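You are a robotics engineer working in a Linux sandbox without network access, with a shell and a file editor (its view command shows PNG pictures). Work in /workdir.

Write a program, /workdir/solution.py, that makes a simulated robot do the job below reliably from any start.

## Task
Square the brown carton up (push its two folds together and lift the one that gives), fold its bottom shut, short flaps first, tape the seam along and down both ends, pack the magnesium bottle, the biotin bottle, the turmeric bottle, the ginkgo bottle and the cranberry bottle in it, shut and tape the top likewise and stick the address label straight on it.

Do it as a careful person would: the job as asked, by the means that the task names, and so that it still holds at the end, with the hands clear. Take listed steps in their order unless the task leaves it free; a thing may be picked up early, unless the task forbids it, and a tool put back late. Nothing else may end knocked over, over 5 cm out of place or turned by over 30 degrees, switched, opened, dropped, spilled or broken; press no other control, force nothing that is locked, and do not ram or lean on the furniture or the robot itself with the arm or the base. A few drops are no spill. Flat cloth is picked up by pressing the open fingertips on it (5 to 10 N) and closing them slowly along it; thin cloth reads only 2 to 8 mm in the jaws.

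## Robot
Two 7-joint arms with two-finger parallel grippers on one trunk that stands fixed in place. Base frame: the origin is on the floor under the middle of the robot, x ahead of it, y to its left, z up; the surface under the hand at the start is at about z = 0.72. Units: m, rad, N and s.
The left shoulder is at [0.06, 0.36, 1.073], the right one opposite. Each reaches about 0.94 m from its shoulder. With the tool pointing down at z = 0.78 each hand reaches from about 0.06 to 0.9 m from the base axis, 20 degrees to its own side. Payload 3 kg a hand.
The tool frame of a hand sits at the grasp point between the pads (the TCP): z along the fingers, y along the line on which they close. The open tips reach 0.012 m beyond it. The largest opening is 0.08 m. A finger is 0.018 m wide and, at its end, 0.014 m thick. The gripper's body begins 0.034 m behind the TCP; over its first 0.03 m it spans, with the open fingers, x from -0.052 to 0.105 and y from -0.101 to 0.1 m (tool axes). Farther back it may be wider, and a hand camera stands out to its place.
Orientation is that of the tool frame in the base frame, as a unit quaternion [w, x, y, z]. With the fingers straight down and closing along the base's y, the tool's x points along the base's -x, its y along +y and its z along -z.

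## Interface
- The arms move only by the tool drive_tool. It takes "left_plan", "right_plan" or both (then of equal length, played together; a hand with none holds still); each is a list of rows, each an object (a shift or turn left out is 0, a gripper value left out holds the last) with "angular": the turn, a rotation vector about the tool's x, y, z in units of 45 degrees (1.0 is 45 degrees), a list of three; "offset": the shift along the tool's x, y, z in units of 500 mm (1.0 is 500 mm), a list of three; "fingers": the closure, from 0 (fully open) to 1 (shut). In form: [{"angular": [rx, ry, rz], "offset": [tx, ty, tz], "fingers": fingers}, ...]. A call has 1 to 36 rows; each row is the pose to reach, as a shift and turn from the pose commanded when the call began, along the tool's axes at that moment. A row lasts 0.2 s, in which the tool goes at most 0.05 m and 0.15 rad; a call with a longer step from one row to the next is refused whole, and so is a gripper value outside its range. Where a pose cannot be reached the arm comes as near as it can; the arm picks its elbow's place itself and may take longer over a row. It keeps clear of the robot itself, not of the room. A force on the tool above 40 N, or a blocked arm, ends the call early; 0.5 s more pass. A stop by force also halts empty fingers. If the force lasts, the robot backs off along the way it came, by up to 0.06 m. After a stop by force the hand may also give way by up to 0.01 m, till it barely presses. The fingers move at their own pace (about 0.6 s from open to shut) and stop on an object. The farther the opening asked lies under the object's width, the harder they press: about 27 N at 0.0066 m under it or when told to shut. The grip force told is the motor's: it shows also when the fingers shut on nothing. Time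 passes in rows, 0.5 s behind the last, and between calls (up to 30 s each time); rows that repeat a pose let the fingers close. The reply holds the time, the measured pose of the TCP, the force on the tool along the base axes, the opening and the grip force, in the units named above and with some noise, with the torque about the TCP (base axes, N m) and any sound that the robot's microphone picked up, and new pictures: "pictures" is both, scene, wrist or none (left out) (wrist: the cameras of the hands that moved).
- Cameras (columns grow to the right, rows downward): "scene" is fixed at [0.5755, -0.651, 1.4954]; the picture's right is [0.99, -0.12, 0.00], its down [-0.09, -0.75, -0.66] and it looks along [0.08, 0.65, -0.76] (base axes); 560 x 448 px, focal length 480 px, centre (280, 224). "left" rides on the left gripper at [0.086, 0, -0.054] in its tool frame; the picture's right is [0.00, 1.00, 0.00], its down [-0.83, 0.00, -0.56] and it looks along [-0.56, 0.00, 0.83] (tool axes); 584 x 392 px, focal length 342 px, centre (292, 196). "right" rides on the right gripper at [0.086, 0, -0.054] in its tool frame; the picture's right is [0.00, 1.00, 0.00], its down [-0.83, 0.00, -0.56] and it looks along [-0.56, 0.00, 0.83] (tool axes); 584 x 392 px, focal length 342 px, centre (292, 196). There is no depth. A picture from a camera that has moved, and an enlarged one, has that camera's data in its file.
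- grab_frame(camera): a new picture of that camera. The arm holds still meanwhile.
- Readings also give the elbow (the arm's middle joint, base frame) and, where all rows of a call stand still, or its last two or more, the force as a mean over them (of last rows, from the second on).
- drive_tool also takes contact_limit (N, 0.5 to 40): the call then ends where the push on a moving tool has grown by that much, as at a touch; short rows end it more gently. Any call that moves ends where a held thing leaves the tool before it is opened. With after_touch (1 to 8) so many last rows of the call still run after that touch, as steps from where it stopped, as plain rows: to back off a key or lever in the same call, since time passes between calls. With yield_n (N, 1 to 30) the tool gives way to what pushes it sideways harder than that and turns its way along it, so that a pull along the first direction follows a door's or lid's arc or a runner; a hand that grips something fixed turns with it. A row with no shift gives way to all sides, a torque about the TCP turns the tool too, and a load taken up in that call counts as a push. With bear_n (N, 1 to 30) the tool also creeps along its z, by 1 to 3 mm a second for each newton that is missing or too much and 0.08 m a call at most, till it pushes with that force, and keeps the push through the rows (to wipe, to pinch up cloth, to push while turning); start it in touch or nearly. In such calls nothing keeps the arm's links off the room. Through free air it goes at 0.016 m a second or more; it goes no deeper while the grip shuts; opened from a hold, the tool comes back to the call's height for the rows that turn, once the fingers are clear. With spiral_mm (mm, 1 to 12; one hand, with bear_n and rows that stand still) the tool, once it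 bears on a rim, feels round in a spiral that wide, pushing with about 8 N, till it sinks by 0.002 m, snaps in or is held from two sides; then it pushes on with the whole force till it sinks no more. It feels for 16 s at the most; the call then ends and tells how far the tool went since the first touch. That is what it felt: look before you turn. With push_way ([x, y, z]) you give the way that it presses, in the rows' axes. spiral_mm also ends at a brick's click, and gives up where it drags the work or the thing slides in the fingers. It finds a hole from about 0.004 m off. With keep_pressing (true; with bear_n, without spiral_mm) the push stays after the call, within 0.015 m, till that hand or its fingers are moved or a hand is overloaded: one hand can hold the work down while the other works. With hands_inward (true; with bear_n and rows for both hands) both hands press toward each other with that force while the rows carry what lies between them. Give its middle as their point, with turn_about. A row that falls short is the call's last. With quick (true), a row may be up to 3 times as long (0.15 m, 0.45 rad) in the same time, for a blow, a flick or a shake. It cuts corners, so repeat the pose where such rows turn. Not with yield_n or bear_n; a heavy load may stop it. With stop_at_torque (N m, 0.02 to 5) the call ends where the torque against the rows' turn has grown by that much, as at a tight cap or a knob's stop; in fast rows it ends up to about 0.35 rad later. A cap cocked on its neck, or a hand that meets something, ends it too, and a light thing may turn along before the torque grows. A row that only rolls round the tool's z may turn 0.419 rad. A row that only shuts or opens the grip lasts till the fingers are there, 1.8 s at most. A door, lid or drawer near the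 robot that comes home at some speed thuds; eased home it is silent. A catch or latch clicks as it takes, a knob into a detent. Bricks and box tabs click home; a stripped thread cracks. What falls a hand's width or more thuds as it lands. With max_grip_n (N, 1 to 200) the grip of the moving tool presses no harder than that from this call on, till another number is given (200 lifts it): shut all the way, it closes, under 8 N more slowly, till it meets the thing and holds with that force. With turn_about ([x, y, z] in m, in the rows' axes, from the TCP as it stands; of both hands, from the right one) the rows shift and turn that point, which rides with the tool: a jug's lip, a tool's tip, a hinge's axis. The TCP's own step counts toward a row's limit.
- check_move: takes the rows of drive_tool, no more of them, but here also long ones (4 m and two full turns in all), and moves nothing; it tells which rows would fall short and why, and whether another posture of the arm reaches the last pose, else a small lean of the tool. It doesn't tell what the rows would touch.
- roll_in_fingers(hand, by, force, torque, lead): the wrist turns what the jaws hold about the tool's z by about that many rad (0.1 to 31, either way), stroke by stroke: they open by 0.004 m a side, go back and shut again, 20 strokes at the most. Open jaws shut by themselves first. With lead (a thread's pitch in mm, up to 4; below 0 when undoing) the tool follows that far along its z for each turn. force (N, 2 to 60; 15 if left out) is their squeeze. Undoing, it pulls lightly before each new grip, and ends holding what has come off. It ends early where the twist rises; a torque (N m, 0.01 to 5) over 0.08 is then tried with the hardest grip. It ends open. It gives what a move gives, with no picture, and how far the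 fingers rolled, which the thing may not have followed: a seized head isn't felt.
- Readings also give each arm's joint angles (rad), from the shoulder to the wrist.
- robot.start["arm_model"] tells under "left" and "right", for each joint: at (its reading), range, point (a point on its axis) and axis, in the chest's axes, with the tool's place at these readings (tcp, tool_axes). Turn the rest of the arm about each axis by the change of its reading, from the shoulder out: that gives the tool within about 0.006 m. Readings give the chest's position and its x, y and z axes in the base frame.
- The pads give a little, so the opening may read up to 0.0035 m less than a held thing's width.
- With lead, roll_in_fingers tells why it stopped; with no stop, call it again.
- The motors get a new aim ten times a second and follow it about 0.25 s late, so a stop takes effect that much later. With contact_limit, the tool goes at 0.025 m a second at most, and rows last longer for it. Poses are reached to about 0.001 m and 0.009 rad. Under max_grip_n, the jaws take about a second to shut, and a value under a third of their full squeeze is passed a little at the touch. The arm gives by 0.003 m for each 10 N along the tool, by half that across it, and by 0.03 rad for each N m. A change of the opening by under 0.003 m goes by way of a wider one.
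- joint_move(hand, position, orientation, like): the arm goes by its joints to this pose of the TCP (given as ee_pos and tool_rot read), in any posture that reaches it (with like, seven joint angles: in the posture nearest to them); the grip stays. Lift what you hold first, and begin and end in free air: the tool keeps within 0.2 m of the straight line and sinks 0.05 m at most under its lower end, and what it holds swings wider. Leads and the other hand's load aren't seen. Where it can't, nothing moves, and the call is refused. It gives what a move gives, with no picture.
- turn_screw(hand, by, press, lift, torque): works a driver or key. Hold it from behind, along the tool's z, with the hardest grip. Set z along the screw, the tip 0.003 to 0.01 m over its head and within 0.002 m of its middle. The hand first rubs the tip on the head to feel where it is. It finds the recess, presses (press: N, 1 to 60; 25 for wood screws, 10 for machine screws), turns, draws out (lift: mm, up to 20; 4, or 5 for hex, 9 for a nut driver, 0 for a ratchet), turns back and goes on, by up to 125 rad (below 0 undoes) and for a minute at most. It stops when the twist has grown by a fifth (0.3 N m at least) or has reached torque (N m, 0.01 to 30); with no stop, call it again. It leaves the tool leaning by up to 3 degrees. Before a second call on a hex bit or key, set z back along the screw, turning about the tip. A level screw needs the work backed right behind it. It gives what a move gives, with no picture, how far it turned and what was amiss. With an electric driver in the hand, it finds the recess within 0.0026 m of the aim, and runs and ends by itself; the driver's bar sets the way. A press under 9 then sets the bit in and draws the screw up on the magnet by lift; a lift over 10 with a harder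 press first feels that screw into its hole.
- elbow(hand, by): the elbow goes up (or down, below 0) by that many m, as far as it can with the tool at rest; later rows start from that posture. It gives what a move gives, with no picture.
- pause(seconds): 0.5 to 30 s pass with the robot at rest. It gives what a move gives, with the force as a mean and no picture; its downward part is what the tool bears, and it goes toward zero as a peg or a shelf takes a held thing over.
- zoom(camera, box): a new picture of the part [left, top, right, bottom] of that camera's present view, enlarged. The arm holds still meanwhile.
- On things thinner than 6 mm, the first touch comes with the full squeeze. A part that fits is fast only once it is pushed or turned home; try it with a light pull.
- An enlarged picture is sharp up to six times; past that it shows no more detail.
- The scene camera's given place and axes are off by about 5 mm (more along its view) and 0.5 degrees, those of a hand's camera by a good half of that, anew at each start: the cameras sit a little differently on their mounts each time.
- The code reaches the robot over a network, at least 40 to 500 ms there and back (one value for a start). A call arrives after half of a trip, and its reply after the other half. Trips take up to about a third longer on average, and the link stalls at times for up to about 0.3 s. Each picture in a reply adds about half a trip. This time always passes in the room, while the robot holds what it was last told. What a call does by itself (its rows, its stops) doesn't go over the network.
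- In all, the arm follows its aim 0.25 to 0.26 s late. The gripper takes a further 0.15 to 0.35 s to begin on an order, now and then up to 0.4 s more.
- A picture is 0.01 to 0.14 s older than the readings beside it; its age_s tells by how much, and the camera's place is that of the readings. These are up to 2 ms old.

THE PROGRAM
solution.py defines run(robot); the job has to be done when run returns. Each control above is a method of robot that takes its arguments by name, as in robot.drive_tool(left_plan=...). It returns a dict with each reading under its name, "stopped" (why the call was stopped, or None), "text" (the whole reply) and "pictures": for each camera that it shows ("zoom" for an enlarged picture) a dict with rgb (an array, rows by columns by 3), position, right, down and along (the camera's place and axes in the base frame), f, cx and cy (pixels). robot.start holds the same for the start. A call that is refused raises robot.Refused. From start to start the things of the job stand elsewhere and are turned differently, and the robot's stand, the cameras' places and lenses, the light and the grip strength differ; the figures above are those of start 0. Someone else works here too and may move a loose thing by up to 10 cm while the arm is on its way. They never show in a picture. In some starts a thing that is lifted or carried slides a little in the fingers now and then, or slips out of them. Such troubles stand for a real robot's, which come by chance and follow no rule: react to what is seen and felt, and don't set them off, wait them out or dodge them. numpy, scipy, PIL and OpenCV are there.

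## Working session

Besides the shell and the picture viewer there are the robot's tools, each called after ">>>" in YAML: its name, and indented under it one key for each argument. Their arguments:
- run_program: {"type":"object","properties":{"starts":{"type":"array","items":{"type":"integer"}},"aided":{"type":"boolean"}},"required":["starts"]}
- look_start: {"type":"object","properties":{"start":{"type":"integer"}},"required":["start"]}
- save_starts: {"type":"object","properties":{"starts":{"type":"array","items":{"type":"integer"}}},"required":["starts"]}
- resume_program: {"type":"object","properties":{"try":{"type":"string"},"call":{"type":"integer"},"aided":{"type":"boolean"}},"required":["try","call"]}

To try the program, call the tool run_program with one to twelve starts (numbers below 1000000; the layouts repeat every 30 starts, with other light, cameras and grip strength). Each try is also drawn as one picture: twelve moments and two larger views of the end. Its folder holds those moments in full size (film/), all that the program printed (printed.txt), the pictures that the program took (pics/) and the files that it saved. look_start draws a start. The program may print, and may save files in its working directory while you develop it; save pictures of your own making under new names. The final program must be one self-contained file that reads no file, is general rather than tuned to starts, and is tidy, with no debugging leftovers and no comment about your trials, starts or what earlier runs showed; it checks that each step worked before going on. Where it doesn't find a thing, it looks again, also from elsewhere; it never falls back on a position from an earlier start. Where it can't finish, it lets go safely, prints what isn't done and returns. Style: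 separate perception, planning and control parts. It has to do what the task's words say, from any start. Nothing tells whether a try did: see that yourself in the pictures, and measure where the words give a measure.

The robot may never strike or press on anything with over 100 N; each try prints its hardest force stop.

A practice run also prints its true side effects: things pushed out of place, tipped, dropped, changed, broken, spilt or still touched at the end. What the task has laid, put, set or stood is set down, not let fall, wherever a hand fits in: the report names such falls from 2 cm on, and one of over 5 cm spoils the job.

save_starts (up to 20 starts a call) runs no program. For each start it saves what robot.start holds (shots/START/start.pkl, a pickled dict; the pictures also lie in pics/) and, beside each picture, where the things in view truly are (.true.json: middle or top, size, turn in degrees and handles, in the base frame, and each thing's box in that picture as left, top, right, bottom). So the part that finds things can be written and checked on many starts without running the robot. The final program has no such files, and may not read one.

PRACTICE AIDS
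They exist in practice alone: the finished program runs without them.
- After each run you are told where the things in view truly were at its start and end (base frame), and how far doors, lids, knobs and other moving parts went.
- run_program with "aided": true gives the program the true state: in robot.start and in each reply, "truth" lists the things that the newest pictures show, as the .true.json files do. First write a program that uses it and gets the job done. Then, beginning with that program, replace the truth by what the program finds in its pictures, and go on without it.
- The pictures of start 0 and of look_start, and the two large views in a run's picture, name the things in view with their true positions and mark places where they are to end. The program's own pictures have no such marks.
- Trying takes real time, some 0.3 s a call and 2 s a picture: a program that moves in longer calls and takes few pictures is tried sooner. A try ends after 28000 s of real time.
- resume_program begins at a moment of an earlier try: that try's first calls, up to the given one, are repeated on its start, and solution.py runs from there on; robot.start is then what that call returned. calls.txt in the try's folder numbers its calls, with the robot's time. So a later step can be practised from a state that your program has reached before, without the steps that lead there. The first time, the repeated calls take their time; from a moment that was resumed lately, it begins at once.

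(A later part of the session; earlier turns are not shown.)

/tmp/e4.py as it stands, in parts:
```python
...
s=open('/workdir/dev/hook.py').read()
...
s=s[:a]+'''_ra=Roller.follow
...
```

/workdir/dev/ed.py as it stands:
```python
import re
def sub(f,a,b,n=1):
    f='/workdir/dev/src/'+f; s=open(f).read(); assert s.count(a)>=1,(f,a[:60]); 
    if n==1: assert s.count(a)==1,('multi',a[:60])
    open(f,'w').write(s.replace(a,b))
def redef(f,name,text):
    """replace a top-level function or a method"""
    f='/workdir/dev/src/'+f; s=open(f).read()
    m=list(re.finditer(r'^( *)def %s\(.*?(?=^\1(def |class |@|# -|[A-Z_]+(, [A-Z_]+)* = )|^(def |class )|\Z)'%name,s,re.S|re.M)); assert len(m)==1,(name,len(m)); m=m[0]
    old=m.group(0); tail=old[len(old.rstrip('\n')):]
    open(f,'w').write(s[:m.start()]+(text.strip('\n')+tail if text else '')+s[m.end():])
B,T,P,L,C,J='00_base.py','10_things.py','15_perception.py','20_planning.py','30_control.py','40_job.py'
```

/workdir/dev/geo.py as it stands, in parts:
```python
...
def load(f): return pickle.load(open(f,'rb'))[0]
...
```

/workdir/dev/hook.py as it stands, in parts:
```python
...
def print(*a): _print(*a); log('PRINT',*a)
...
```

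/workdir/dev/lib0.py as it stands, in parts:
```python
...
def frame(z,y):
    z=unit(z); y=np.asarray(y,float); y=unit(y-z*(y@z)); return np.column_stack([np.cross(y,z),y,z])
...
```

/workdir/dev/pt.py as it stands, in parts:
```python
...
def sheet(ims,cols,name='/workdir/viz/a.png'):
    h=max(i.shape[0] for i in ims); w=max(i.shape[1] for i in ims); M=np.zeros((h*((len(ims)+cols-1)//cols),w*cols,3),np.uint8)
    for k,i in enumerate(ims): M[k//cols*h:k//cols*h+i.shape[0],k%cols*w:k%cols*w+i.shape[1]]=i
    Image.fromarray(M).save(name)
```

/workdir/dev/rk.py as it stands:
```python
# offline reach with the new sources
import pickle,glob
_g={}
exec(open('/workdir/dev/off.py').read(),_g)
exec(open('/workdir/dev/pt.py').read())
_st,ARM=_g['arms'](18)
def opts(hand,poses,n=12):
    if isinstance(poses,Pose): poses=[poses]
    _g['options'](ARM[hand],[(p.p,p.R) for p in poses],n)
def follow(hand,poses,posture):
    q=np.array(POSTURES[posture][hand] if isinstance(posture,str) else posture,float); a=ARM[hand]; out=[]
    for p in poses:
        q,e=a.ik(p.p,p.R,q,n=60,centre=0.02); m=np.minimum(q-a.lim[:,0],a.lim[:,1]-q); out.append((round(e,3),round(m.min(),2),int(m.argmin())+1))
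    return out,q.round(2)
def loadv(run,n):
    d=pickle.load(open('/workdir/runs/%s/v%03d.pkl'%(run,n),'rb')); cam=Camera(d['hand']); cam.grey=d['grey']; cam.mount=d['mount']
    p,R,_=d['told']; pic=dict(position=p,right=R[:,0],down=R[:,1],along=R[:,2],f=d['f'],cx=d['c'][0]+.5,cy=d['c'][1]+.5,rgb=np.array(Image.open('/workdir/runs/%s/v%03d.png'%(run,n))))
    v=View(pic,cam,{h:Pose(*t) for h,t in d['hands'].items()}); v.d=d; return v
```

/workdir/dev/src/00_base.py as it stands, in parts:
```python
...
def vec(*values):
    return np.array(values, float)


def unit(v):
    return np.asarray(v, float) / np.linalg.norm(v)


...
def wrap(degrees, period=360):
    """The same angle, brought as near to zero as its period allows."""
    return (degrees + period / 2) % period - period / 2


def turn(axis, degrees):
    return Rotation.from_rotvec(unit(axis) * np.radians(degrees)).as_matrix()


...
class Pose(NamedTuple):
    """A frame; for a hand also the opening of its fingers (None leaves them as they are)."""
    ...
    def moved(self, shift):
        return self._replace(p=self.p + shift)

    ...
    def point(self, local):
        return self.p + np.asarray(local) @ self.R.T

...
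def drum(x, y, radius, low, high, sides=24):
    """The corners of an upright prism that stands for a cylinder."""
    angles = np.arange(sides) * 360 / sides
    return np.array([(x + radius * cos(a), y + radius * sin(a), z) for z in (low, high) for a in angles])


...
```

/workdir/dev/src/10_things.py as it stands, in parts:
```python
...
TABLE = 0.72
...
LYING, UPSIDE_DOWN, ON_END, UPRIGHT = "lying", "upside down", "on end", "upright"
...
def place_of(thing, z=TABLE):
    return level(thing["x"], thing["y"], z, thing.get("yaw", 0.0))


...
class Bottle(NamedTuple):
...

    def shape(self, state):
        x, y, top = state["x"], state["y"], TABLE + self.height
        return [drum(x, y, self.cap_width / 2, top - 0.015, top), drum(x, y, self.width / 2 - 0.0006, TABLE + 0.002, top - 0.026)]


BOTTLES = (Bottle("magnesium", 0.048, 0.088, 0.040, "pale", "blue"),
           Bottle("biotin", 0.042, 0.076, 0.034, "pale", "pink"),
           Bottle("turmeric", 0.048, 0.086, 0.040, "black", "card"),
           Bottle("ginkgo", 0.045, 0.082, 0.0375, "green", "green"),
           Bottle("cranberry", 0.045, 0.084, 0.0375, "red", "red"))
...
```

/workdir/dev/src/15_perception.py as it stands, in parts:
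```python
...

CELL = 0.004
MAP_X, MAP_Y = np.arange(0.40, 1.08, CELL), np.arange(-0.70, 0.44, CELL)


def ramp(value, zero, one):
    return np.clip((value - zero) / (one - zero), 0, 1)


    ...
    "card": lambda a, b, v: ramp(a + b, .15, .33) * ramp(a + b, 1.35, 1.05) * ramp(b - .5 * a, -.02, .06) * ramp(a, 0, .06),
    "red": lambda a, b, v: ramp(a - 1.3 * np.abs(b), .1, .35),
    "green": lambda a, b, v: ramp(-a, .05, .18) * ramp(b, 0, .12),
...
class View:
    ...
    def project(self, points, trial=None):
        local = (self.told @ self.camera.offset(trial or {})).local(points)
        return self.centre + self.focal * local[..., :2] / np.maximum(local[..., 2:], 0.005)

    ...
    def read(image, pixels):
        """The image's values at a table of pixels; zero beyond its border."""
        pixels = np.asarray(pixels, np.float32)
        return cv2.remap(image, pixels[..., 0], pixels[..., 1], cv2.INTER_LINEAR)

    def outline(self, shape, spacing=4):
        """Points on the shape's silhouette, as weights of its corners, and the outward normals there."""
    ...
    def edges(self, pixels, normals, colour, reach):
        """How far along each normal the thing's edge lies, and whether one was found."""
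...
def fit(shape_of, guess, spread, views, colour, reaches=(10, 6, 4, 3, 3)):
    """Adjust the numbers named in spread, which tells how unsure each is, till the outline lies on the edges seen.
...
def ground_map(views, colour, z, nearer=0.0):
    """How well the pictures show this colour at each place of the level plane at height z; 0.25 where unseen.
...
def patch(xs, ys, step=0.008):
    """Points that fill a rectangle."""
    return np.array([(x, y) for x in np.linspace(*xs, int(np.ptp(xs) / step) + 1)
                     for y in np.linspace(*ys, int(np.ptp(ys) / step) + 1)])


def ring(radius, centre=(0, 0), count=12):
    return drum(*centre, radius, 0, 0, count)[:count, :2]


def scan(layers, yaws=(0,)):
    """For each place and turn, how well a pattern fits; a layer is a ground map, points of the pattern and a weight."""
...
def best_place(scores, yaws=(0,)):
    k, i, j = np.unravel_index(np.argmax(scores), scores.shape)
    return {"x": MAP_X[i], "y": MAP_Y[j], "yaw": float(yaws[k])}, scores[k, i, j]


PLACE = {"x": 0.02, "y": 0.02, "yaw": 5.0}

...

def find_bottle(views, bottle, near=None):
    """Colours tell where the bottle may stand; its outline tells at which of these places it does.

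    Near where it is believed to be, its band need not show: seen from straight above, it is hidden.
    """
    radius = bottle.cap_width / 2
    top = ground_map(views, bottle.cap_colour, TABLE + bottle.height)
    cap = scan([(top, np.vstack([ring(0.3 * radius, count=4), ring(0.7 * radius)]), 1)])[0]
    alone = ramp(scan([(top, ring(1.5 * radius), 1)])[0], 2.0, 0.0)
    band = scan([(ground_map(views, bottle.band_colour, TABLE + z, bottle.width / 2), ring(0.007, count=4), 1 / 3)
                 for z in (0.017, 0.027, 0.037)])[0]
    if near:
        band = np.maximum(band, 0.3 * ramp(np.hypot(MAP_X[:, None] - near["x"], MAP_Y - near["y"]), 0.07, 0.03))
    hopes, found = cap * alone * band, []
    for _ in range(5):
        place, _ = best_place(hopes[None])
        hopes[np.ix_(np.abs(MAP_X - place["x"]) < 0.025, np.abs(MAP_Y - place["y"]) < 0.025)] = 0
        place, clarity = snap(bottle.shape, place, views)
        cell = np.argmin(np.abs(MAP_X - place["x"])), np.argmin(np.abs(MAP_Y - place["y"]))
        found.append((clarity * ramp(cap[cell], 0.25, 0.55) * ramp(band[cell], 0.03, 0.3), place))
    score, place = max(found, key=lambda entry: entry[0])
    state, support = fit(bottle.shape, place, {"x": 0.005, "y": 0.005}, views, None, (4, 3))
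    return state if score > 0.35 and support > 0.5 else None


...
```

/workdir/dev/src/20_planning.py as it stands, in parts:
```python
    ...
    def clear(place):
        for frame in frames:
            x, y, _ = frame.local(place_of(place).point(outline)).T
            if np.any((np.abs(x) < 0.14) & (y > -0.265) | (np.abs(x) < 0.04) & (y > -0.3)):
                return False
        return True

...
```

```bash
cd /workdir; grep -h DROP runs/071_start2/log.txt | cut -c1-420; cat > dev/mont.py <<'E'
import sys,glob
from PIL import Image
def mont(files,out,cols=3,scale=1.0):
    ims=[Image.open(f).convert('RGB') for f in files]; w,h=[int(v*scale) for v in ims[0].size]
    M=Image.new('RGB',(w*cols,h*((len(ims)+cols-1)//cols)))
    for i,m in enumerate(ims): M.paste(m.resize((w,h)),(i%cols*w,i//cols*h))
    M.save(out)
if __name__=='__main__': mont(sys.argv[4:],sys.argv[1],int(sys.argv[2]),float(sys.argv[3]))
E
ls runs/071_start2/v*.png | tr '\n' ' '; python3 dev/mont.py /tmp/m.png 3 0.9 $(ls runs/071_start2/v*.png | tail -9 | sed -n '1p;2p;5p') $(ls runs/071_start14/v*.png | tail -9 | sed -n '1p;2p;6p')
```

```text
DROP turmeric [0.716 0.136 0.95 ] [('turmeric bottle', {'name': 'turmeric bottle', 'centre': [0.66, 0.028, 0.746], 'size': [0.048, 0.048, 0.086], 'yaw': -34.0, 'tilt': 88, 'foot_top_z': [0.711, 0.78]})]
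DROP ginkgo [0.674 0.217 0.95 ] [('ginkgo bottle', {'name': 'ginkgo bottle', 'centre': [0.75, 0.263, 0.743], 'size': [0.045, 0.045, 0.082], 'yaw': -68.0, 'tilt': 90, 'foot_top_z': [0.717, 0.768]})]
DROP magnesium [0.677 0.145 0.95 ] [('magnesium bottle', {'name': 'magnesium bottle', 'centre': [0.762, 0.181, 0.744], 'size': [0.048, 0.048, 0.088], 'yaw': -58.0, 'tilt': 90, 'foot_top_z': [0.711, 0.777]})]
DROP biotin [0.734 0.103 0.95 ] [('biotin bottle', {'name': 'biotin bottle', 'centre': [0.653, 0.16, 0.741], 'size': [0.042, 0.042, 0.076], 'yaw': 96.0, 'tilt': 90, 'foot_top_z': [0.712, 0.77]})]
runs/071_start2/v002.png runs/071_start2/v003.png runs/071_start2/v005.png runs/071_start2/v006.png runs/071_start2/v008.png runs/071_start2/v012.png runs/071_start2/v022.png runs/071_start2/v024.png runs/071_start2/v034.png runs/071_start2/v036.png runs/071_start2/v046.png runs/071_start2/v048.png runs/071_start2/v058.png runs/071_start2/v060.png runs/071_start2/v062.png runs/071_start2/v064.png runs/071_start2/v066.png runs/071_start2/v068.png runs/071_start2/v070.png runs/071_start2/v072.png runs/071_start2/v074.png runs/071_start2/v076.png 
```

View /tmp/m.png

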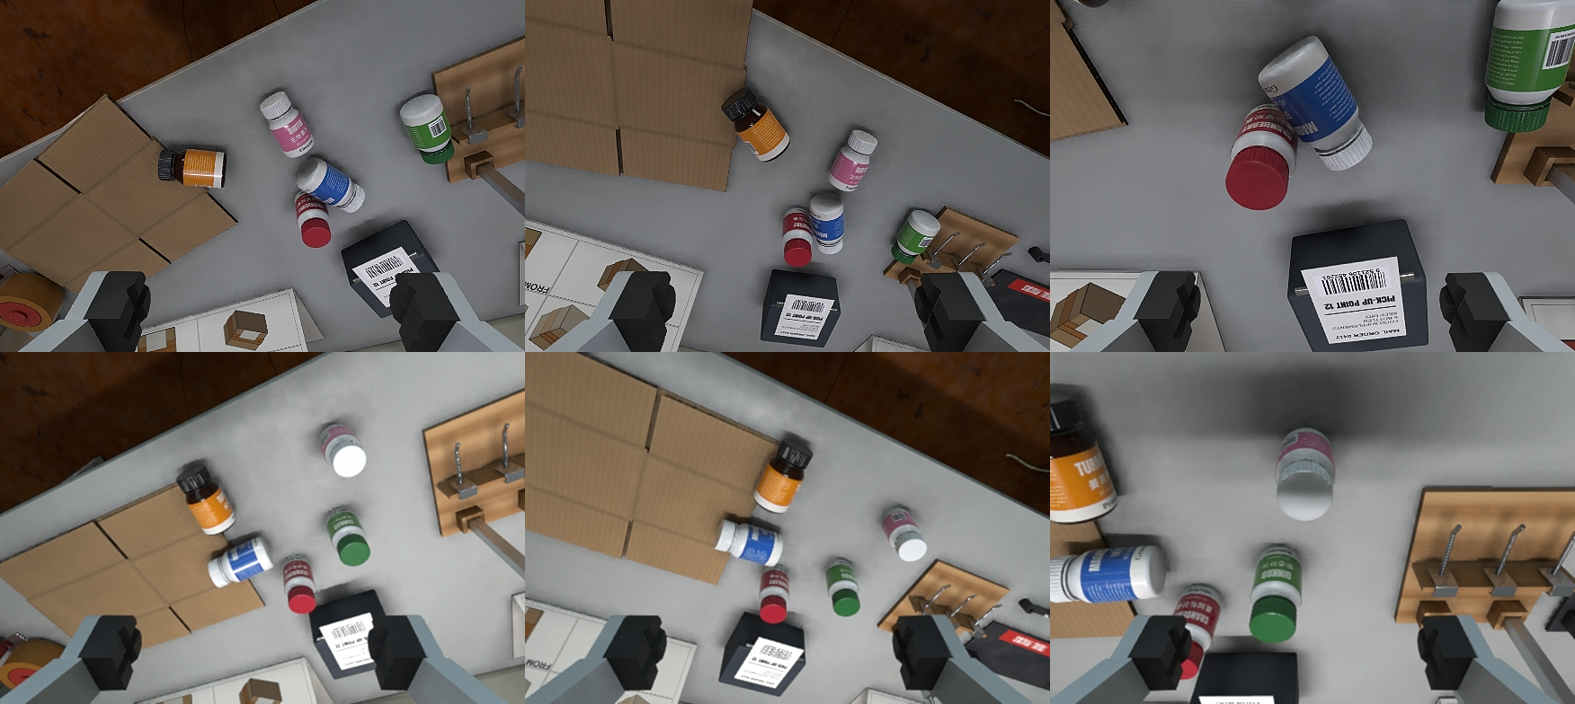

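```bash
cd /workdir; cat > /tmp/e1.py <<'E'
exec(open('/workdir/dev/ed.py').read())
sub(T,'''    def shape(self, state):
        x, y, top = state["x"], state["y"], TABLE + self.height
        return [drum(x, y, self.cap_width / 2, top - 0.015, top), drum(x, y, self.width / 2 - 0.0006, TABLE + 0.002, top - 0.026)]
''','''    def frame(self, state):
        """The middle of the bottle's foot, z toward the cap. The place of a lying one is its middle, x toward the cap."""
        if state["stance"] == LYING:
            return place_of(state, TABLE + self.width / 2) @ Pose(-self.height / 2 * X, turn(Y, 90))
        return place_of(state)

    def shape(self, state):
        cap = drum(0, 0, self.cap_width / 2, self.height - 0.015, self.height)
        body = drum(0, 0, self.width / 2 - 0.0006, 0.002, self.height - 0.026)
        return list(self.frame(state).point([cap, body]))
''')
redef(P,'find_bottle','''
def standing_hopes(views, bottle, near):
    """How well the colours suit the bottle standing at each place; near where it is believed, its band may be hidden."""
    radius = bottle.cap_width / 2
    top = ground_map(views, bottle.cap_colour, TABLE + bottle.height)
    cap = scan([(top, np.vstack([ring(0.3 * radius, count=4), ring(0.7 * radius)]), 1)])
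    alone = ramp(scan([(top, ring(1.5 * radius), 1)]), 2.0, 0.0)
    band = scan([(ground_map(views, bottle.band_colour, TABLE + z, bottle.width / 2), ring(0.007, count=4), 1 / 3)
                 for z in (0.017, 0.027, 0.037)])
    if near:
        band = np.maximum(band, 0.3 * ramp(np.hypot(MAP_X[:, None] - near["x"], MAP_Y - near["y"]), 0.07, 0.03))
    return cap * alone * band, ramp(cap, 0.25, 0.55) * ramp(band, 0.03, 0.3)


def lying_hopes(views, bottle, yaws):
    """How well the colours along its upper side suit the bottle lying at each place and turn."""
    def part(colour, radius, low, high):
        points = patch((low - bottle.height / 2, high - bottle.height / 2), (-0.006, 0.006), 0.006)
        return scan([(ground_map(views, colour, TABLE + bottle.width / 2 + radius), points, 1)], yaws)

    band = part(bottle.band_colour, bottle.width / 2, 0.014, 0.04)
    cap = part(bottle.cap_colour, bottle.cap_width / 2, bottle.height - 0.012, bottle.height - 0.003)
    shoulder = 1 - part(bottle.band_colour, bottle.width / 2 - 0.002, bottle.height - 0.026, bottle.height - 0.02)
    return band * cap * shoulder, ramp(cap, 0.25, 0.55) * ramp(band, 0.2, 0.5) * ramp(shoulder, 0.3, 0.6)


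def find_bottle(views, bottle, near=None):
    """Colours tell where the bottle may stand or lie; its outline tells at which of these places it does."""
    yaws, found = np.arange(-180, 180, 10), []
    for stance, turns, count, (hopes, trust) in ((UPRIGHT, (0,), 5, standing_hopes(views, bottle, near)),
                                                 (LYING, yaws, 3, lying_hopes(views, bottle, yaws))):
        for _ in range(count):
            place, _ = best_place(hopes, turns)
            hopes[:, (np.abs(MAP_X - place["x"]) < 0.025)[:, None] & (np.abs(MAP_Y - place["y"]) < 0.025)] = 0
            place, _ = snap(bottle.shape, {**place, "stance": stance}, views)
            spread = {"x": 0.005, "y": 0.005, **({"yaw": 8.0} if stance == LYING else {})}
            place, support = fit(bottle.shape, place, spread, views, None, (4, 3))
            cell = (np.argmin(np.abs(wrap(np.subtract(turns, place["yaw"])))),
                    np.argmin(np.abs(MAP_X - place["x"])), np.argmin(np.abs(MAP_Y - place["y"])))
            found.append((clarity(bottle.shape(place), views)[0] * trust[cell], support, place))
    if DBG is not None: DBG[:] = found
    score, support, place = max(found, key=lambda entry: entry[0])
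    return place if score > 0.35 and support > 0.5 else None
''')
redef(P,'snap','''
def clarity(shape, views, shifts=np.zeros((1, 3))):
    """For each shift of the shape, how clear the edges are on which its outline then lies."""
    contrasts = [np.zeros((len(shifts), 5))]
    for view in views:
        weights, normals = view.outline(shape)
        if len(weights):
            pixels = view.project(weights @ np.vstack(shape) + shifts[:, None])
            step = view.read(view.log, pixels + 1.5 * normals) - view.read(view.log, pixels - 1.5 * normals)
            contrasts.append(np.tanh(np.linalg.norm(step, axis=2) / 0.25))
    return np.hstack(contrasts).mean(1)


def snap(shape_of, state, views):
    """The place nearby at which the shape's outline meets the clearest edges."""
    shifts = patch((-0.014, 0.014), (-0.014, 0.014), 0.002) @ np.eye(2, 3)
    dx, dy, _ = shifts[np.argmax(clarity(shape_of(state), views, shifts))]
    return {**state, "x": state["x"] + dx, "y": state["y"] + dy}
''')
sub(P,'place, _ = snap(bottle.shape','place = snap(bottle.shape')
sub(P,'CELL = 0.004\n','CELL = 0.004\nDBG = None\n')
E
python3 /tmp/e1.py; cat dev/pt.py; cat > dev/t_bot.py <<'E'
import sys,time; exec(open('/workdir/dev/rk.py').read())
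from multiprocessing import Pool
DBG=[]
def job(a):
    run,ns,name,near=a; views=[loadv(run,n) for n in ns]; b=next(b for b in BOTTLES if b.name==name); t=views[-1].d['truth'].get(name+' bottle')
    if not t or t['centre'][2]<.7: return
    c=np.array(t['centre']); 
    px=[v.project(c[None])[0] for v in views]; vis=all(20<p[0]<564 and 20<p[1]<372 and v.clear[int(p[1]),int(p[0])]>0 for p,v in zip(px,views))
    if not vis: return
    t0=time.time(); r=find_bottle(views,b,dict(x=c[0]+.004,y=c[1]-.004) if near else None); ly=t.get('tilt',0)>45
    e=r and np.hypot(r['x']-c[0],r['y']-c[1]); ok='none' if r is None else 'ok' if (r['stance']==LYING)==ly and e<.008 else 'BAD'
    bs={s:max([f for f in DBG if f[2]['stance']==s],key=lambda f:f[0]) for s in (UPRIGHT,LYING)}
    return (ok,ly,run,ns,name,near,e and round(e*1000,1),{s[0]:(round(f[0],2),round(f[1],2),int(1000*np.hypot(f[2]['x']-c[0],f[2]['y']-c[1]))) for s,f in bs.items()},round(time.time()-t0,1),r)
if __name__=='__main__':
    A=[]
    for d in sorted(glob.glob('/workdir/runs/071_*')):
        run=d.split('/')[-1]; ns=[int(f[-7:-4]) for f in sorted(glob.glob(d+'/v*.pkl'))]
        k=next(i for i,n in enumerate(ns) if i>8 and pickle.load(open(d+'/v%03d.pkl'%n,'rb'))['told'][0][2]>1.09)
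        for b in BOTTLES:
            A+=[(run,ns[k:k+2],b.name,0),(run,ns[k+2:k+4],b.name,0),(run,[ns[0],ns[4]],b.name,0)]+[(run,[n],b.name,1) for n in ns[k+4:]]
    R=[r for r in Pool(8).map(job,A) if r]; pickle.dump(R,open('/tmp/bot.pk','wb'))
    print(Counter((r[0],r[1],r[5]) for r in R)); 
    for r in R:
        if r[0]!='ok': print(*r[:-1])
    for ly in (0,1):
        m=[r for r in R if r[0]=='ok' and r[1]==ly]; print(ly,'err',np.percentile([r[6] for r in m],[50,90,100]),'margin',np.percentile([(r[7]['l'][0]-r[7]['u'][0])*(2*ly-1) for r in m],[0,5,25,50]).round(2),'time',np.mean([r[8] for r in m]))
E
nproc; time python3 dev/t_bot.py
```

```text
import pickle,glob,time,sys
for f in sorted(glob.glob('/workdir/dev/src/[012]*.py')): exec(open(f).read())
from PIL import Image
np.set_printoptions(precision=3,suppress=True,linewidth=170)
def loadviews(n):
    d=pickle.load(open('/workdir/runs/055_start%d/views.pkl'%n,'rb')); cams={h:Camera(h) for h in HANDS}; V={}; T={}
    for k,(pic,truth,poses,gaps) in d.items():
        V[k]=View(pic,cams['left' if k[0]=='l' else 'right'],{h:Pose(*poses[h],gaps[h]) for h in HANDS})
        for t in truth: T[t['name']]=t
    return cams,V,T
def overlay(view,shapes,zoom=1):
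    im=np.clip(view.rgb*(1.0*150/np.exp(view.camera.grey[1]))*(0.6+0.4*view.clear[...,None]),0,255).astype(np.uint8)
    im=cv2.resize(im,None,fx=zoom,fy=zoom,interpolation=cv2.INTER_CUBIC)
    for s in shapes:
        w,nm=view.outline(s)
        if len(w):
            for u,v in (view.project(w@np.vstack(s))+0.5)*zoom-0.5: im[int(round(v)),int(round(u))]=(0,255,255)
    return im
def sheet(ims,cols,name='/workdir/viz/a.png'):
    h=max(i.shape[0] for i in ims); w=max(i.shape[1] for i in ims); M=np.zeros((h*((len(ims)+cols-1)//cols),w*cols,3),np.uint8)
    for k,i in enumerate(ims): M[k//cols*h:k//cols*h+i.shape[0],k%cols*w:k%cols*w+i.shape[1]]=i
    Image.fromarray(M).save(name)
2
Counter({('ok', False, 0): 56, ('ok', False, 1): 34, ('ok', True, 1): 20, ('none', True, 1): 18, ('ok', True, 0): 17, ('BAD', True, 1): 9, ('none', True, 0): 9, ('BAD', True, 0): 6, ('none', False, 1): 3, ('BAD', False, 1): 2})
none True 071_start13 [68] biotin 1 None {'u': (np.float64(0.46), np.float64(0.45), 11), 'l': (np.float64(0.42), np.float64(0.39), 2)} 0.7
BAD True 071_start13 [70] biotin 1 5.6 {'u': (np.float64(0.53), np.float64(0.7), 5), 'l': (np.float64(0.42), np.float64(0.76), 1)} 0.6
none True 071_start13 [72] biotin 1 None {'u': (np.float64(0.32), np.float64(0.66), 115), 'l': (np.float64(0.25), np.float64(0.23), 23)} 0.7
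BAD True 071_start14 [65, 67] magnesium 0 9.1 {'u': (np.float64(0.53), np.float64(0.48), 40), 'l': (np.float64(0.64), np.float64(0.55), 9)} 1.0
none True 071_start14 [75] magnesium 1 None {'u': (np.float64(0.06), np.float64(0.43), 52), 'l': (np.float64(0.1), np.float64(0.33), 55)} 0.7
none True 071_start14 [77] magnesium 1 None {'u': (np.float64(0.55), np.float64(0.44), 16), 'l': (np.float64(0.64), np.float64(0.48), 3)} 0.7
none True 071_start14 [79] magnesium 1 None {'u': (np.float64(0.46), np.float64(0.38), 224), 'l': (np.float64(0.46), np.float64(0.39), 29)} 0.7
none False 071_start14 [77] biotin 1 None {'u': (np.float64(0.22), np.float64(0.88), 3), 'l': (np.float64(0.07), np.float64(0.55), 191)} 0.6
none True 071_start14 [77] turmeric 1 None {'u': (np.float64(0.17), np.float64(0.54), 33), 'l': (np.float64(0.38), np.float64(0.4), 31)} 0.7
none False 071_start14 [77] ginkgo 1 None {'u': (np.float64(0.0), np.float64(0.78), 14), 'l': (np.float64(0.1), np.float64(0.7), 16)} 0.6
none False 071_start15 [68] magnesium 1 None {'u': (np.float64(0.2), np.float64(0.23), 41), 'l': (np.float64(0.31), np.float64(0.3), 41)} 0.8
none True 071_start15 [57, 59] biotin 0 None {'u': (np.float64(0.34), np.float64(0.62), 130), 'l': (np.float64(0.0), np.float64(0.81), 1)} 0.9
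BAD True 071_start15 [61, 63] biotin 0 108.9 {'u': (np.float64(0.64), np.float64(0.6), 108), 'l': (np.float64(0.0), np.float64(0.81), 3)} 1.0
BAD True 071_start15 [65] biotin 1 20.5 {'u': (np.float64(0.5), np.float64(0.51), 20), 'l': (np.float64(0.48), np.float64(0.48), 27)} 0.7
none True 071_start15 [65] turmeric 1 None {'u': (np.float64(0.0), np.float64(0.12), 252), 'l': (np.float64(0.32), np.float64(0.5), 20)} 0.8
none True 071_start15 [68] turmeric 1 None {'u': (np.float64(0.0), np.float64(0.53), 183), 'l': (np.float64(0.55), np.float64(0.47), 60)} 0.7
none True 071_start15 [57, 59] ginkgo 0 None {'u': (np.float64(0.0), 0.0, 967), 'l': (np.float64(0.49), np.float64(0.36), 27)} 1.2
none True 071_start15 [70] ginkgo 1 None {'u': (np.float64(0.52), np.float64(0.46), 24), 'l': (np.float64(0.4), np.float64(0.59), 1)} 1.9
BAD True 071_start15 [57, 59] cranberry 0 12.2 {'u': (np.float64(0.0), np.float64(0.25), 658), 'l': (np.float64(0.78), np.float64(0.67), 12)} 1.3
BAD True 071_start15 [65] cranberry 1 14.6 {'u': (np.float64(0.0), np.float64(0.62), 23), 'l': (np.float64(0.7), np.float64(0.6), 14)} 0.6
none True 071_start2 [60, 62] magnesium 0 None {'u': (np.float64(0.6), np.float64(0.48), 7), 'l': (np.float64(0.05), np.float64(0.43), 14)} 1.1
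BAD True 071_start2 [64, 66] magnesium 0 7.6 {'u': (np.float64(0.63), np.float64(0.57), 7), 'l': (np.float64(0.34), np.float64(0.38), 19)} 1.0
none True 071_start2 [68] magnesium 1 None {'u': (np.float64(0.51), np.float64(0.48), 20), 'l': (np.float64(0.57), np.float64(0.48), 6)} 0.7
BAD True 071_start2 [70] magnesium 1 23.8 {'u': (np.float64(0.65), np.float64(0.57), 23), 'l': (np.float64(0.61), np.float64(0.55), 20)} 0.7
BAD True 071_start2 [72] magnesium 1 22.1 {'u': (np.float64(0.56), np.float64(0.51), 22), 'l': (np.float64(0.55), np.float64(0.54), 4)} 0.7
BAD True 071_start2 [74] magnesium 1 21.4 {'u': (np.float64(0.66), np.float64(0.67), 21), 'l': (np.float64(0.63), np.float64(0.56), 16)} 0.8
none True 071_start2 [60, 62] turmeric 0 None {'u': (np.float64(0.03), np.float64(0.22), 344), 'l': (np.float64(0.49), np.float64(0.45), 34)} 0.9
none True 071_start2 [64, 66] turmeric 0 None {'u': (np.float64(0.0), np.float64(0.1), 89), 'l': (np.float64(0.39), np.float64(0.48), 5)} 0.9
none True 071_start2 [70] turmeric 1 None {'u': (np.float64(0.0), np.float64(0.26), 56), 'l': (np.float64(0.47), np.float64(0.31), 49)} 0.7
none True 071_start2 [72] turmeric 1 None {'u': (np.float64(0.0), np.float64(0.08), 134), 'l': (np.float64(0.03), np.float64(0.35), 12)} 0.7
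none True 071_start2 [64, 66] ginkgo 0 None {'u': (np.float64(0.0), np.float64(0.51), 11), 'l': (np.float64(0.33), np.float64(0.61), 3)} 1.8
none True 071_start2 [70] ginkgo 1 None {'u': (np.float64(0.12), np.float64(0.49), 27), 'l': (np.float64(0.03), np.float64(0.66), 4)} 0.7
BAD True 071_start2 [74] ginkgo 1 18.9 {'u': (np.float64(0.66), np.float64(0.62), 18), 'l': (np.float64(0.6), np.float64(0.52), 1)} 1.3
BAD False 071_start2 [74] cranberry 1 8.0 {'u': (np.float64(0.68), np.float64(0.53), 8), 'l': (np.float64(0.6), np.float64(0.44), 17)} 0.6
none True 071_start3 [64, 66] turmeric 0 None {'u': (np.float64(0.11), np.float64(0.07), 485), 'l': (np.float64(0.0), np.float64(0.22), 246)} 1.0
none True 071_start3 [68, 70] turmeric 0 None {'u': (np.float64(0.0), np.float64(0.0), 258), 'l': (np.float64(0.1), np.float64(0.51), 4)} 1.0
none True 071_start3 [72] turmeric 1 None {'u': (np.float64(0.0), np.float64(0.33), 203), 'l': (np.float64(0.38), np.float64(0.47), 3)} 0.7
none True 071_start3 [74] turmeric 1 None {'u': (np.float64(0.01), np.float64(0.5), 241), 'l': (np.float64(0.1), np.float64(0.73), 6)} 0.7
none True 071_start3 [76] turmeric 1 None {'u': (np.float64(0.0), np.float64(0.58), 217), 'l': (np.float64(0.51), np.float64(0.42), 25)} 0.7
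BAD False 071_start3 [72] cranberry 1 12.3 {'u': (np.float64(0.56), np.float64(0.64), 12), 'l': (np.float64(0.49), np.float64(0.42), 23)} 0.1
BAD True 071_start8 [60, 62] magnesium 0 9.1 {'u': (np.float64(0.57), np.float64(0.48), 39), 'l': (np.float64(0.68), np.float64(0.52), 9)} 0.9
BAD True 071_start8 [64, 66] magnesium 0 41.7 {'u': (np.float64(0.62), np.float64(0.55), 41), 'l': (np.float64(0.58), np.float64(0.5), 19)} 0.9
BAD True 071_start8 [71] magnesium 1 20.8 {'u': (np.float64(0.57), np.float64(0.59), 32), 'l': (np.float64(0.62), np.float64(0.56), 20)} 0.6
BAD True 071_start8 [73] magnesium 1 13.5 {'u': (np.float64(0.57), np.float64(0.58), 36), 'l': (np.float64(0.62), np.float64(0.54), 13)} 0.7
none True 071_start8 [64, 66] cranberry 0 None {'u': (np.float64(0.0), 0.0, 838), 'l': (np.float64(0.0), np.float64(0.85), 3)} 1.6
none True 071_start8 [71] cranberry 1 None {'u': (np.float64(0.04), np.float64(0.42), 56), 'l': (np.float64(0.07), np.float64(0.36), 42)} 0.7
none True 071_start8 [73] cranberry 1 None {'u': (np.float64(0.0), np.float64(0.45), 43), 'l': (np.float64(0.07), np.float64(0.35), 7)} 0.3
0 err [2.   4.11 6.3 ] margin [0.18 0.25 0.39 0.52] time 0.9866666666666665
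1 err [2.7  6.14 7.4 ] margin [0.   0.04 0.27 0.4 ] time 0.9567567567567565
real	0m24.260s
user	0m43.660s
sys	0m2.905s
```

```bash
cd /workdir; cat > dev/t_prof.py <<'E'
exec(open('/workdir/dev/rk.py').read())
S=[('071_start13',(60,62,64,66,68,70,72,74)),('071_start14',(65,67,69,71,73,75,77,79,81)),('071_start2',(60,62,64,66,68,70,72,74,76)),('071_start3',(64,66,68,70,72,74,76,78)),('071_start15',(57,59,61,63,65,68,70)),('071_start8',(60,62,64,66,69,71,73))]
import os
rows=[];GT={}
for run,ns in S:
    ns=[int(f[-7:-4]) for f in sorted(glob.glob('/workdir/runs/%s/v*.pkl'%run))]; k=next(i for i,n in enumerate(ns) if i>8 and pickle.load(open('/workdir/runs/%s/v%03d.pkl'%(run,n),'rb'))['told'][0][2]>1.09)
    V=[loadv(run,n) for n in ns[k:]]
    for b in BOTTLES:
        ts=[v.d['truth'].get(b.name+' bottle') for v in V]; ts=[t for t in ts if t]
        if not ts or ts[-1].get('tilt',0)<45 or ts[-1]['centre'][2]<.7: continue
        c=np.array(ts[-1]['centre']); vs=[v for v in V if (t:=v.d['truth'].get(b.name+' bottle')) and np.linalg.norm(t['centre']-c)<.003]
        best=None
        for yaw in range(-180,180,3):
            st=dict(x=c[0],y=c[1],yaw=yaw,stance=LYING); F=b.frame(st).moved((c[2]-TABLE-b.width/2)*Z); sh=[s+(c[2]-TABLE-b.width/2)*Z for s in b.shape(st)]
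            pts=F.point(np.array([(-b.width/2,0,h) for h in (0.012,.02,.03,.04)])); p2=F.point(np.array([(-b.width/2,0,h) for h in (0.06,.066)]))
            sat=lambda v,p:np.mean(np.ptp(v.read(v.log,v.project(p)[None])[0]-v.camera.grey,axis=1))
            sc=clarity(sh,vs)[0]+0.3*np.mean([sat(v,pts)-sat(v,p2) for v in vs])
            if best is None or sc>best[0]: best=(sc,yaw,F)
        F=best[2]; GT[run,b.name]=best[1]
        v=min(vs,key=lambda v:np.linalg.norm(v.project(c[None])[0]-v.centre)+1000*np.linalg.norm((v.told.p-c)[:2]))
        hs,ws=np.meshgrid(np.arange(-.01,.1,.0005),np.arange(-.03,.03,.0005)); r=b.width/2
        P=np.dstack([-np.sqrt(np.maximum(r*r-ws**2,0))*np.where(hs<b.height-.024,1,.8),ws,hs]); im=v.read(v.rgb,v.project(F.point(P)))*(130/np.exp(v.camera.grey[1]))
        im=np.clip(im,0,255).astype(np.uint8); im[:6,20::20]=(0,255,255); rows.append((b.name,im))
        l=v.read(v.log,v.project(F.point(P)))-v.camera.grey
        def st(h0,h1): m=(hs>h0)&(hs<h1)&(abs(ws)<.012); x=l[m]; return np.percentile(np.c_[x[:,0]-x[:,1],x[:,1]-x[:,2],x.mean(1)],[20,50,80],axis=0).T.round(2).tolist()
        print(b.name,run[4:],'band',st(.014,.04),'cap',[x[1] for x in st(b.height-.012,b.height-.003)],'sh',[x[1] for x in st(.056,.062)])
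pickle.dump(GT,open('/workdir/dev/lying_gt.pk','wb'))
sheet([i for n,i in sorted(rows,key=lambda r:r[0])],6)
E
python3 dev/t_prof.py | sort
```

```text
biotin start13 band [[0.01, 0.45, 0.57], [-0.27, -0.21, -0.03], [-0.66, -0.35, -0.15]] cap [0.0, -0.01, -0.73] sh [-0.0, -0.01, -0.83]
biotin start15 band [[0.4, 0.58, 0.6], [-0.3, -0.29, -0.18], [-0.01, 0.02, 0.1]] cap [0.01, -0.03, 0.37] sh [-0.0, -0.03, 0.1]
biotin start2 band [[0.31, 0.56, 0.59], [-0.27, -0.26, -0.12], [-0.0, 0.06, 0.21]] cap [0.01, 0.0, 0.02] sh [0.0, 0.0, -0.09]
cranberry start13 band [[0.86, 1.09, 1.44], [-0.33, -0.2, -0.15], [-0.9, -0.68, -0.48]] cap [1.07, -0.16, -1.59] sh [-0.01, -0.03, -0.65]
cranberry start15 band [[0.44, 0.78, 1.21], [-0.23, -0.11, -0.04], [-1.31, -1.02, -0.74]] cap [0.99, -0.15, -1.2] sh [0.0, -0.01, -0.35]
cranberry start8 band [[0.4, 0.88, 1.4], [-0.33, -0.15, -0.04], [-0.69, -0.42, 0.04]] cap [1.24, -0.25, -0.65] sh [0.46, -0.04, -0.33]
ginkgo start15 band [[-0.47, -0.29, -0.11], [0.16, 0.39, 0.65], [-1.2, -0.89, -0.54]] cap [-0.47, 0.36, -1.23] sh [-0.01, -0.01, -0.45]
ginkgo start2 band [[-0.44, -0.01, 0.01], [0.0, 0.05, 0.67], [-0.86, -0.57, -0.1]] cap [-0.65, 0.49, -0.85] sh [0.0, -0.02, 0.11]
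ginkgo start8 band [[-0.58, -0.52, -0.31], [0.44, 0.71, 0.81], [-1.37, -1.26, -0.86]] cap [-0.6, 0.44, -0.96] sh [-0.0, -0.02, -0.13]
magnesium start14 band [[-0.57, -0.32, -0.26], [-0.57, -0.41, -0.35], [-1.2, -1.11, -0.98]] cap [-0.02, -0.02, -0.31] sh [-0.01, -0.01, -0.39]
magnesium start2 band [[-0.63, -0.36, -0.17], [-0.61, -0.55, -0.46], [-0.89, -0.83, -0.7]] cap [0.0, -0.03, 0.41] sh [0.01, -0.02, 0.07]
magnesium start8 band [[-0.55, -0.32, -0.07], [-0.57, -0.41, -0.12], [-0.31, -0.15, 0.25]] cap [0.02, 0.01, 0.43] sh [0.0, -0.01, 0.41]
turmeric start14 band [[0.4, 0.42, 0.5], [0.63, 0.73, 1.12], [-0.67, -0.47, -0.4]] cap [0.0, -0.02, -1.88] sh [0.38, 0.13, -2.48]
turmeric start15 band [[0.19, 0.37, 0.49], [0.18, 0.59, 1.06], [-1.05, -0.75, -0.4]] cap [0.02, -0.04, -1.25] sh [0.48, 0.17, -1.82]
turmeric start2 band [[0.43, 0.49, 0.51], [0.78, 0.97, 1.09], [-0.56, -0.49, -0.38]] cap [0.01, -0.02, -1.59] sh [0.55, 0.23, -2.07]
turmeric start3 band [[0.16, 0.34, 0.49], [0.12, 0.4, 0.96], [-0.64, -0.37, -0.09]] cap [-0.02, -0.01, -1.83] sh [0.36, 0.13, -2.54]
```

View /workdir/viz/a.png

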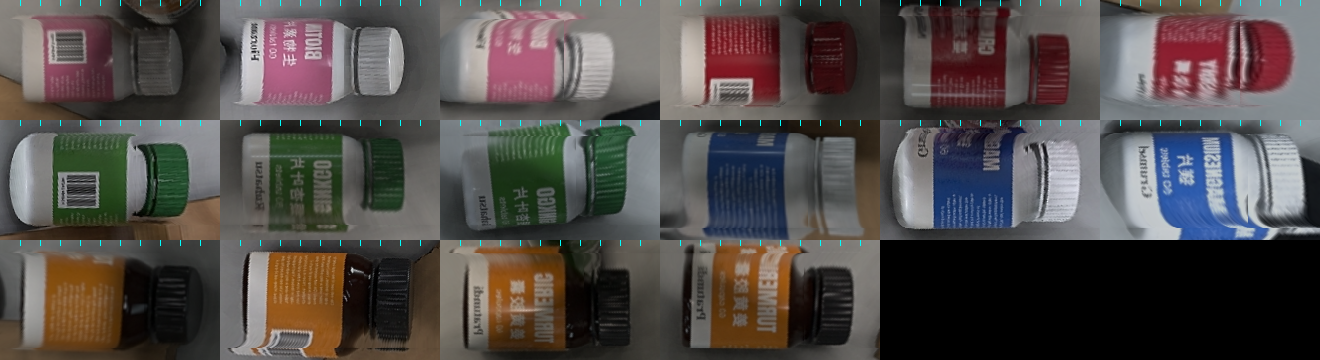

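```bash
cd /workdir; cat > /tmp/e2.py <<'E'
exec(open('/workdir/dev/ed.py').read())
sub(T,'''        return list(self.frame(state).point([cap, body]))
''','''        return list(self.frame(state).point([cap, body]))

    def coat(self):
        """Points of its surface with their normals, in its frame: on the band, beside the band and on the cap."""
        def side(width, heights):
            around = drum(0, 0, 1, 0, 0, 16)[:16]
            return np.vstack([np.hstack([around * width / 2 + z * Z, around]) for z in heights])

        top = np.hstack([drum(0, 0, 0.35 * self.cap_width, self.height, self.height, 6), np.tile(Z, (12, 1))])
        return (side(self.width, self.height * vec(0.24, 0.35, 0.47, 0.58)), side(self.width, self.height * vec(0.05, 0.14, 0.67, 0.72)),
                np.vstack([side(self.cap_width, self.height - vec(0.004, 0.011)), top]))
''')
sub(T,'"black", "card")','"black", "orange")')
sub(P,'''    "red": lambda''','''    "orange": lambda a, b, v: ramp(a + b, .2, .7) * ramp(b - .5 * a, -.02, .06) * ramp(a, 0, .06),
    "red": lambda''')
redef(P,'snap','''
def likeness(bottle, state, views, shifts):
    """For each shift of this state, how like the bottle the pictures look there, by its colours and its outline."""
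    frame, shares = bottle.frame(state), []
    for part, colour, unseen in zip(bottle.coat(), (bottle.band_colour, bottle.band_colour, bottle.cap_colour), (0.6, 0.0, 0.4)):
        points, normals = frame.point(part[:, :3]), part[:, 3:] @ frame.R.T
        total, count = 0.5 * unseen, 0.5
        for view in views:
            facing = ramp(normals @ unit(view.told.p - points.mean(0)), 0.25, 0.9)
            pixels = view.project(points + shifts[:, None])
            seen = view.read(view.clear, pixels) * facing
            total, count = total + np.sum(view.read(view.colour(colour), pixels) * seen, 1), count + seen.sum(1)
        shares.append(total / count)
    band, beside, cap = shares
    return clarity(bottle.shape(state), views, shifts) * ramp(band - beside, -0.1, 0.6) * ramp(cap, 0.15, 0.6)
''')
sub(P,'def clarity(shape, views, shifts=np.zeros((1, 3))):','def clarity(shape, views, shifts):')
sub(P,'''    return cap * alone * band, ramp(cap, 0.25, 0.55) * ramp(band, 0.03, 0.3)''','''    return cap * alone * band''')
sub(P,'for z in (0.017, 0.027, 0.037)])','for z in (0.022, 0.032, 0.042)])')
redef(P,'lying_hopes','''
def lying_hopes(views, bottle, yaws):
    """How well the colours along its upper side suit the bottle lying at each place and turn."""
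    def part(colour, width, low, high):
        points = patch(bottle.height * vec(low - 0.5, high - 0.5), (-0.012, 0.012), 0.008)
        return scan([(ground_map(views, colour, TABLE + (bottle.width + 0.9 * width) / 2), points, 1)], yaws)

    band, foot, shoulder = (part(bottle.band_colour, bottle.width, *span) for span in ((0.22, 0.6), (0.1, 0.1), (0.7, 0.7)))
    return np.maximum(band - (foot + shoulder) / 2, 0) * part(bottle.cap_colour, bottle.cap_width, 0.85, 0.96)
''')
redef(P,'find_bottle','''
def find_bottle(views, bottle, near=None):
    """Colours tell where the bottle may stand or lie; a closer comparison tells at which of these places it does."""
    yaws, shifts = np.arange(-180, 180, 10), patch((-0.014, 0.014), (-0.014, 0.014), 0.002) @ np.eye(2, 3)
    trials = [{**place, "stance": UPRIGHT} for place in peaks(standing_hopes(views, bottle, near), (0,), 5)]
    trials += [{**place, "yaw": wrap(place["yaw"] + turned), "stance": LYING}
               for place in peaks(lying_hopes(views, bottle, yaws), yaws, 3) for turned in (-15, 0, 15, 165, 180, 195)]
    found = []
    for trial in trials:
        scores = likeness(bottle, trial, views, shifts)
        dx, dy, _ = shifts[np.argmax(scores)]
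        found.append((scores.max(), 1, {**trial, "x": trial["x"] + dx, "y": trial["y"] + dy}))
    if DBG is not None: DBG[:] = found
    score, _, place = max(found, key=lambda entry: entry[0])
    spread = {"x": 0.005, "y": 0.005, **({"yaw": 8.0} if place["stance"] == LYING else {})}
    place, support = fit(bottle.shape, place, spread, views, None, (4, 3))
    if DBG is not None: place['sup']=support
    return place if score > 0.3 and support > 0.4 else None
''')
sub(P,'''PLACE = {''','''def peaks(scores, yaws, count):
    """The best places that lie well apart."""
    places = []
    for _ in range(count):
        places.append(best_place(scores, yaws)[0])
        scores = scores * (np.hypot(MAP_X[:, None] - places[-1]["x"], MAP_Y - places[-1]["y"]) > 0.027)
    return places


PLACE = {''')
E
python3 /tmp/e2.py; sed -i "s/(round(f\[0\],2),round(f\[1\],2),/(round(float(f[0]),2),/; s/ok='none' if r is None else 'ok' if (r\['stance'\]==LYING)==ly and e<.008 else 'BAD'/ok='none' if r is None else 'ok' if (r['stance']==LYING)==ly and e<.008 and (not ly or abs(wrap(r['yaw']-GT[run,name]))<15) else 'BAD'/; s/^DBG=\[\]/DBG=[]; GT=pickle.load(open('\/workdir\/dev\/lying_gt.pk','rb'))/; s/print(\*r\[:-1\])/print(r[0],int(r[1]),r[2][9:],*r[3:-2],r[-1] and (round(r[-1]['sup'],2),r[1] and int(wrap(r[-1]['yaw']-GT[r[2],r[4]]))))/; s/Pool(8)/Pool(2)/" dev/t_bot.py; python3 dev/t_bot.py | sed 's/np.float64//g'
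```

```text
Counter({('ok', False, 0): 56, ('ok', False, 1): 39, ('ok', True, 1): 38, ('ok', True, 0): 30, ('BAD', True, 1): 7, ('BAD', True, 0): 2, ('none', True, 1): 2})
BAD 1 13 [68] biotin 1 14.6 {'u': (0.26, 23), 'l': (0.5, 15)} ((0.45), 178)
BAD 1 13 [70] biotin 1 16.1 {'u': (0.29, 28), 'l': (0.45, 16)} ((0.46), -166)
BAD 1 13 [72] biotin 1 117.1 {'u': (0.43, 116), 'l': (0.19, 25)} ((0.68), -156)
BAD 1 14 [65, 67] magnesium 0 8.8 {'u': (0.29, 221), 'l': (0.74, 9)} ((0.67), 1)
BAD 1 14 [73] magnesium 1 6.8 {'u': (0.38, 38), 'l': (0.44, 7)} ((0.48), 19)
BAD 1 14 [75] magnesium 1 10.7 {'u': (0.24, 55), 'l': (0.71, 10)} ((0.7), 0)
none 1 14 [79] magnesium 1 None {'u': (0.28, 213), 'l': (0.41, 19)} None
BAD 1 2 [60, 62] magnesium 0 13.9 {'u': (0.4, 13), 'l': (0.74, 13)} ((0.7), 172)
BAD 1 2 [72] magnesium 1 13.5 {'u': (0.46, 28), 'l': (0.5, 13)} ((0.7), -178)
BAD 1 2 [76] magnesium 1 9.4 {'u': (0.4, 66), 'l': (0.64, 9)} ((0.49), -17)
none 1 2 [70] biotin 1 None {'u': (0.36, 43), 'l': (0.39, 6)} None
0 err [1.8 4.  6.3] margin [0.1  0.22 0.35 0.44] time 0.2673684210526316
1 err [2.3  4.19 7.1 ] margin [0.15 0.21 0.44 0.55] time 0.25588235294117645
```

```bash
cd /workdir; cat > /tmp/e3.py <<'E'
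exec(open('/workdir/dev/ed.py').read())
sub(T,'''        cap = drum(0, 0, self.cap_width / 2, self.height - 0.015, self.height)
        body = drum(0, 0, self.width / 2 - 0.0006, 0.002, self.height - 0.026)
        return list(self.frame(state).point([cap, body]))''','''        cap = drum(0, 0, self.cap_width / 2, self.height - 0.016, self.height)
        body = drum(0, 0, self.width / 2 - 0.0006, 0.002, self.height - 0.027)
        shoulder = drum(0, 0, 0.4 * self.width, 0.0, self.height - 0.021)
        return [self.frame(state).point(solid) for solid in (cap, np.vstack([body, shoulder]))]''')
E
python3 /tmp/e3.py; python3 dev/t_bot.py | sed 's/np.float64//g'
```

```text
Counter({('ok', False, 0): 56, ('ok', True, 1): 39, ('ok', False, 1): 39, ('ok', True, 0): 30, ('BAD', True, 1): 5, ('none', True, 1): 3, ('BAD', True, 0): 2})
BAD 1 13 [68] biotin 1 13.4 {'u': (0.26, 23), 'l': (0.52, 13)} ((0.54), 178)
BAD 1 13 [70] biotin 1 15.9 {'u': (0.3, 28), 'l': (0.46, 16)} ((0.53), -166)
BAD 1 13 [72] biotin 1 117.1 {'u': (0.42, 116), 'l': (0.19, 23)} ((0.69), -156)
BAD 1 14 [65, 67] magnesium 0 8.1 {'u': (0.29, 222), 'l': (0.74, 9)} ((0.67), 1)
none 1 14 [73] magnesium 1 None {'u': (0.37, 38), 'l': (0.41, 7)} None
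BAD 1 14 [75] magnesium 1 11.1 {'u': (0.23, 59), 'l': (0.72, 10)} ((0.72), 0)
none 1 14 [79] magnesium 1 None {'u': (0.28, 213), 'l': (0.42, 19)} None
BAD 1 2 [60, 62] magnesium 0 14.0 {'u': (0.4, 25), 'l': (0.73, 13)} ((0.69), 172)
BAD 1 2 [72] magnesium 1 13.4 {'u': (0.46, 26), 'l': (0.51, 13)} ((0.65), -178)
none 1 2 [70] biotin 1 None {'u': (0.36, 43), 'l': (0.38, 6)} None
0 err [1.8 4.  6.3] margin [0.06 0.25 0.36 0.45] time 0.2705263157894736
1 err [2.1  4.42 7.1 ] margin [0.16 0.24 0.43 0.55] time 0.2594202898550725
```

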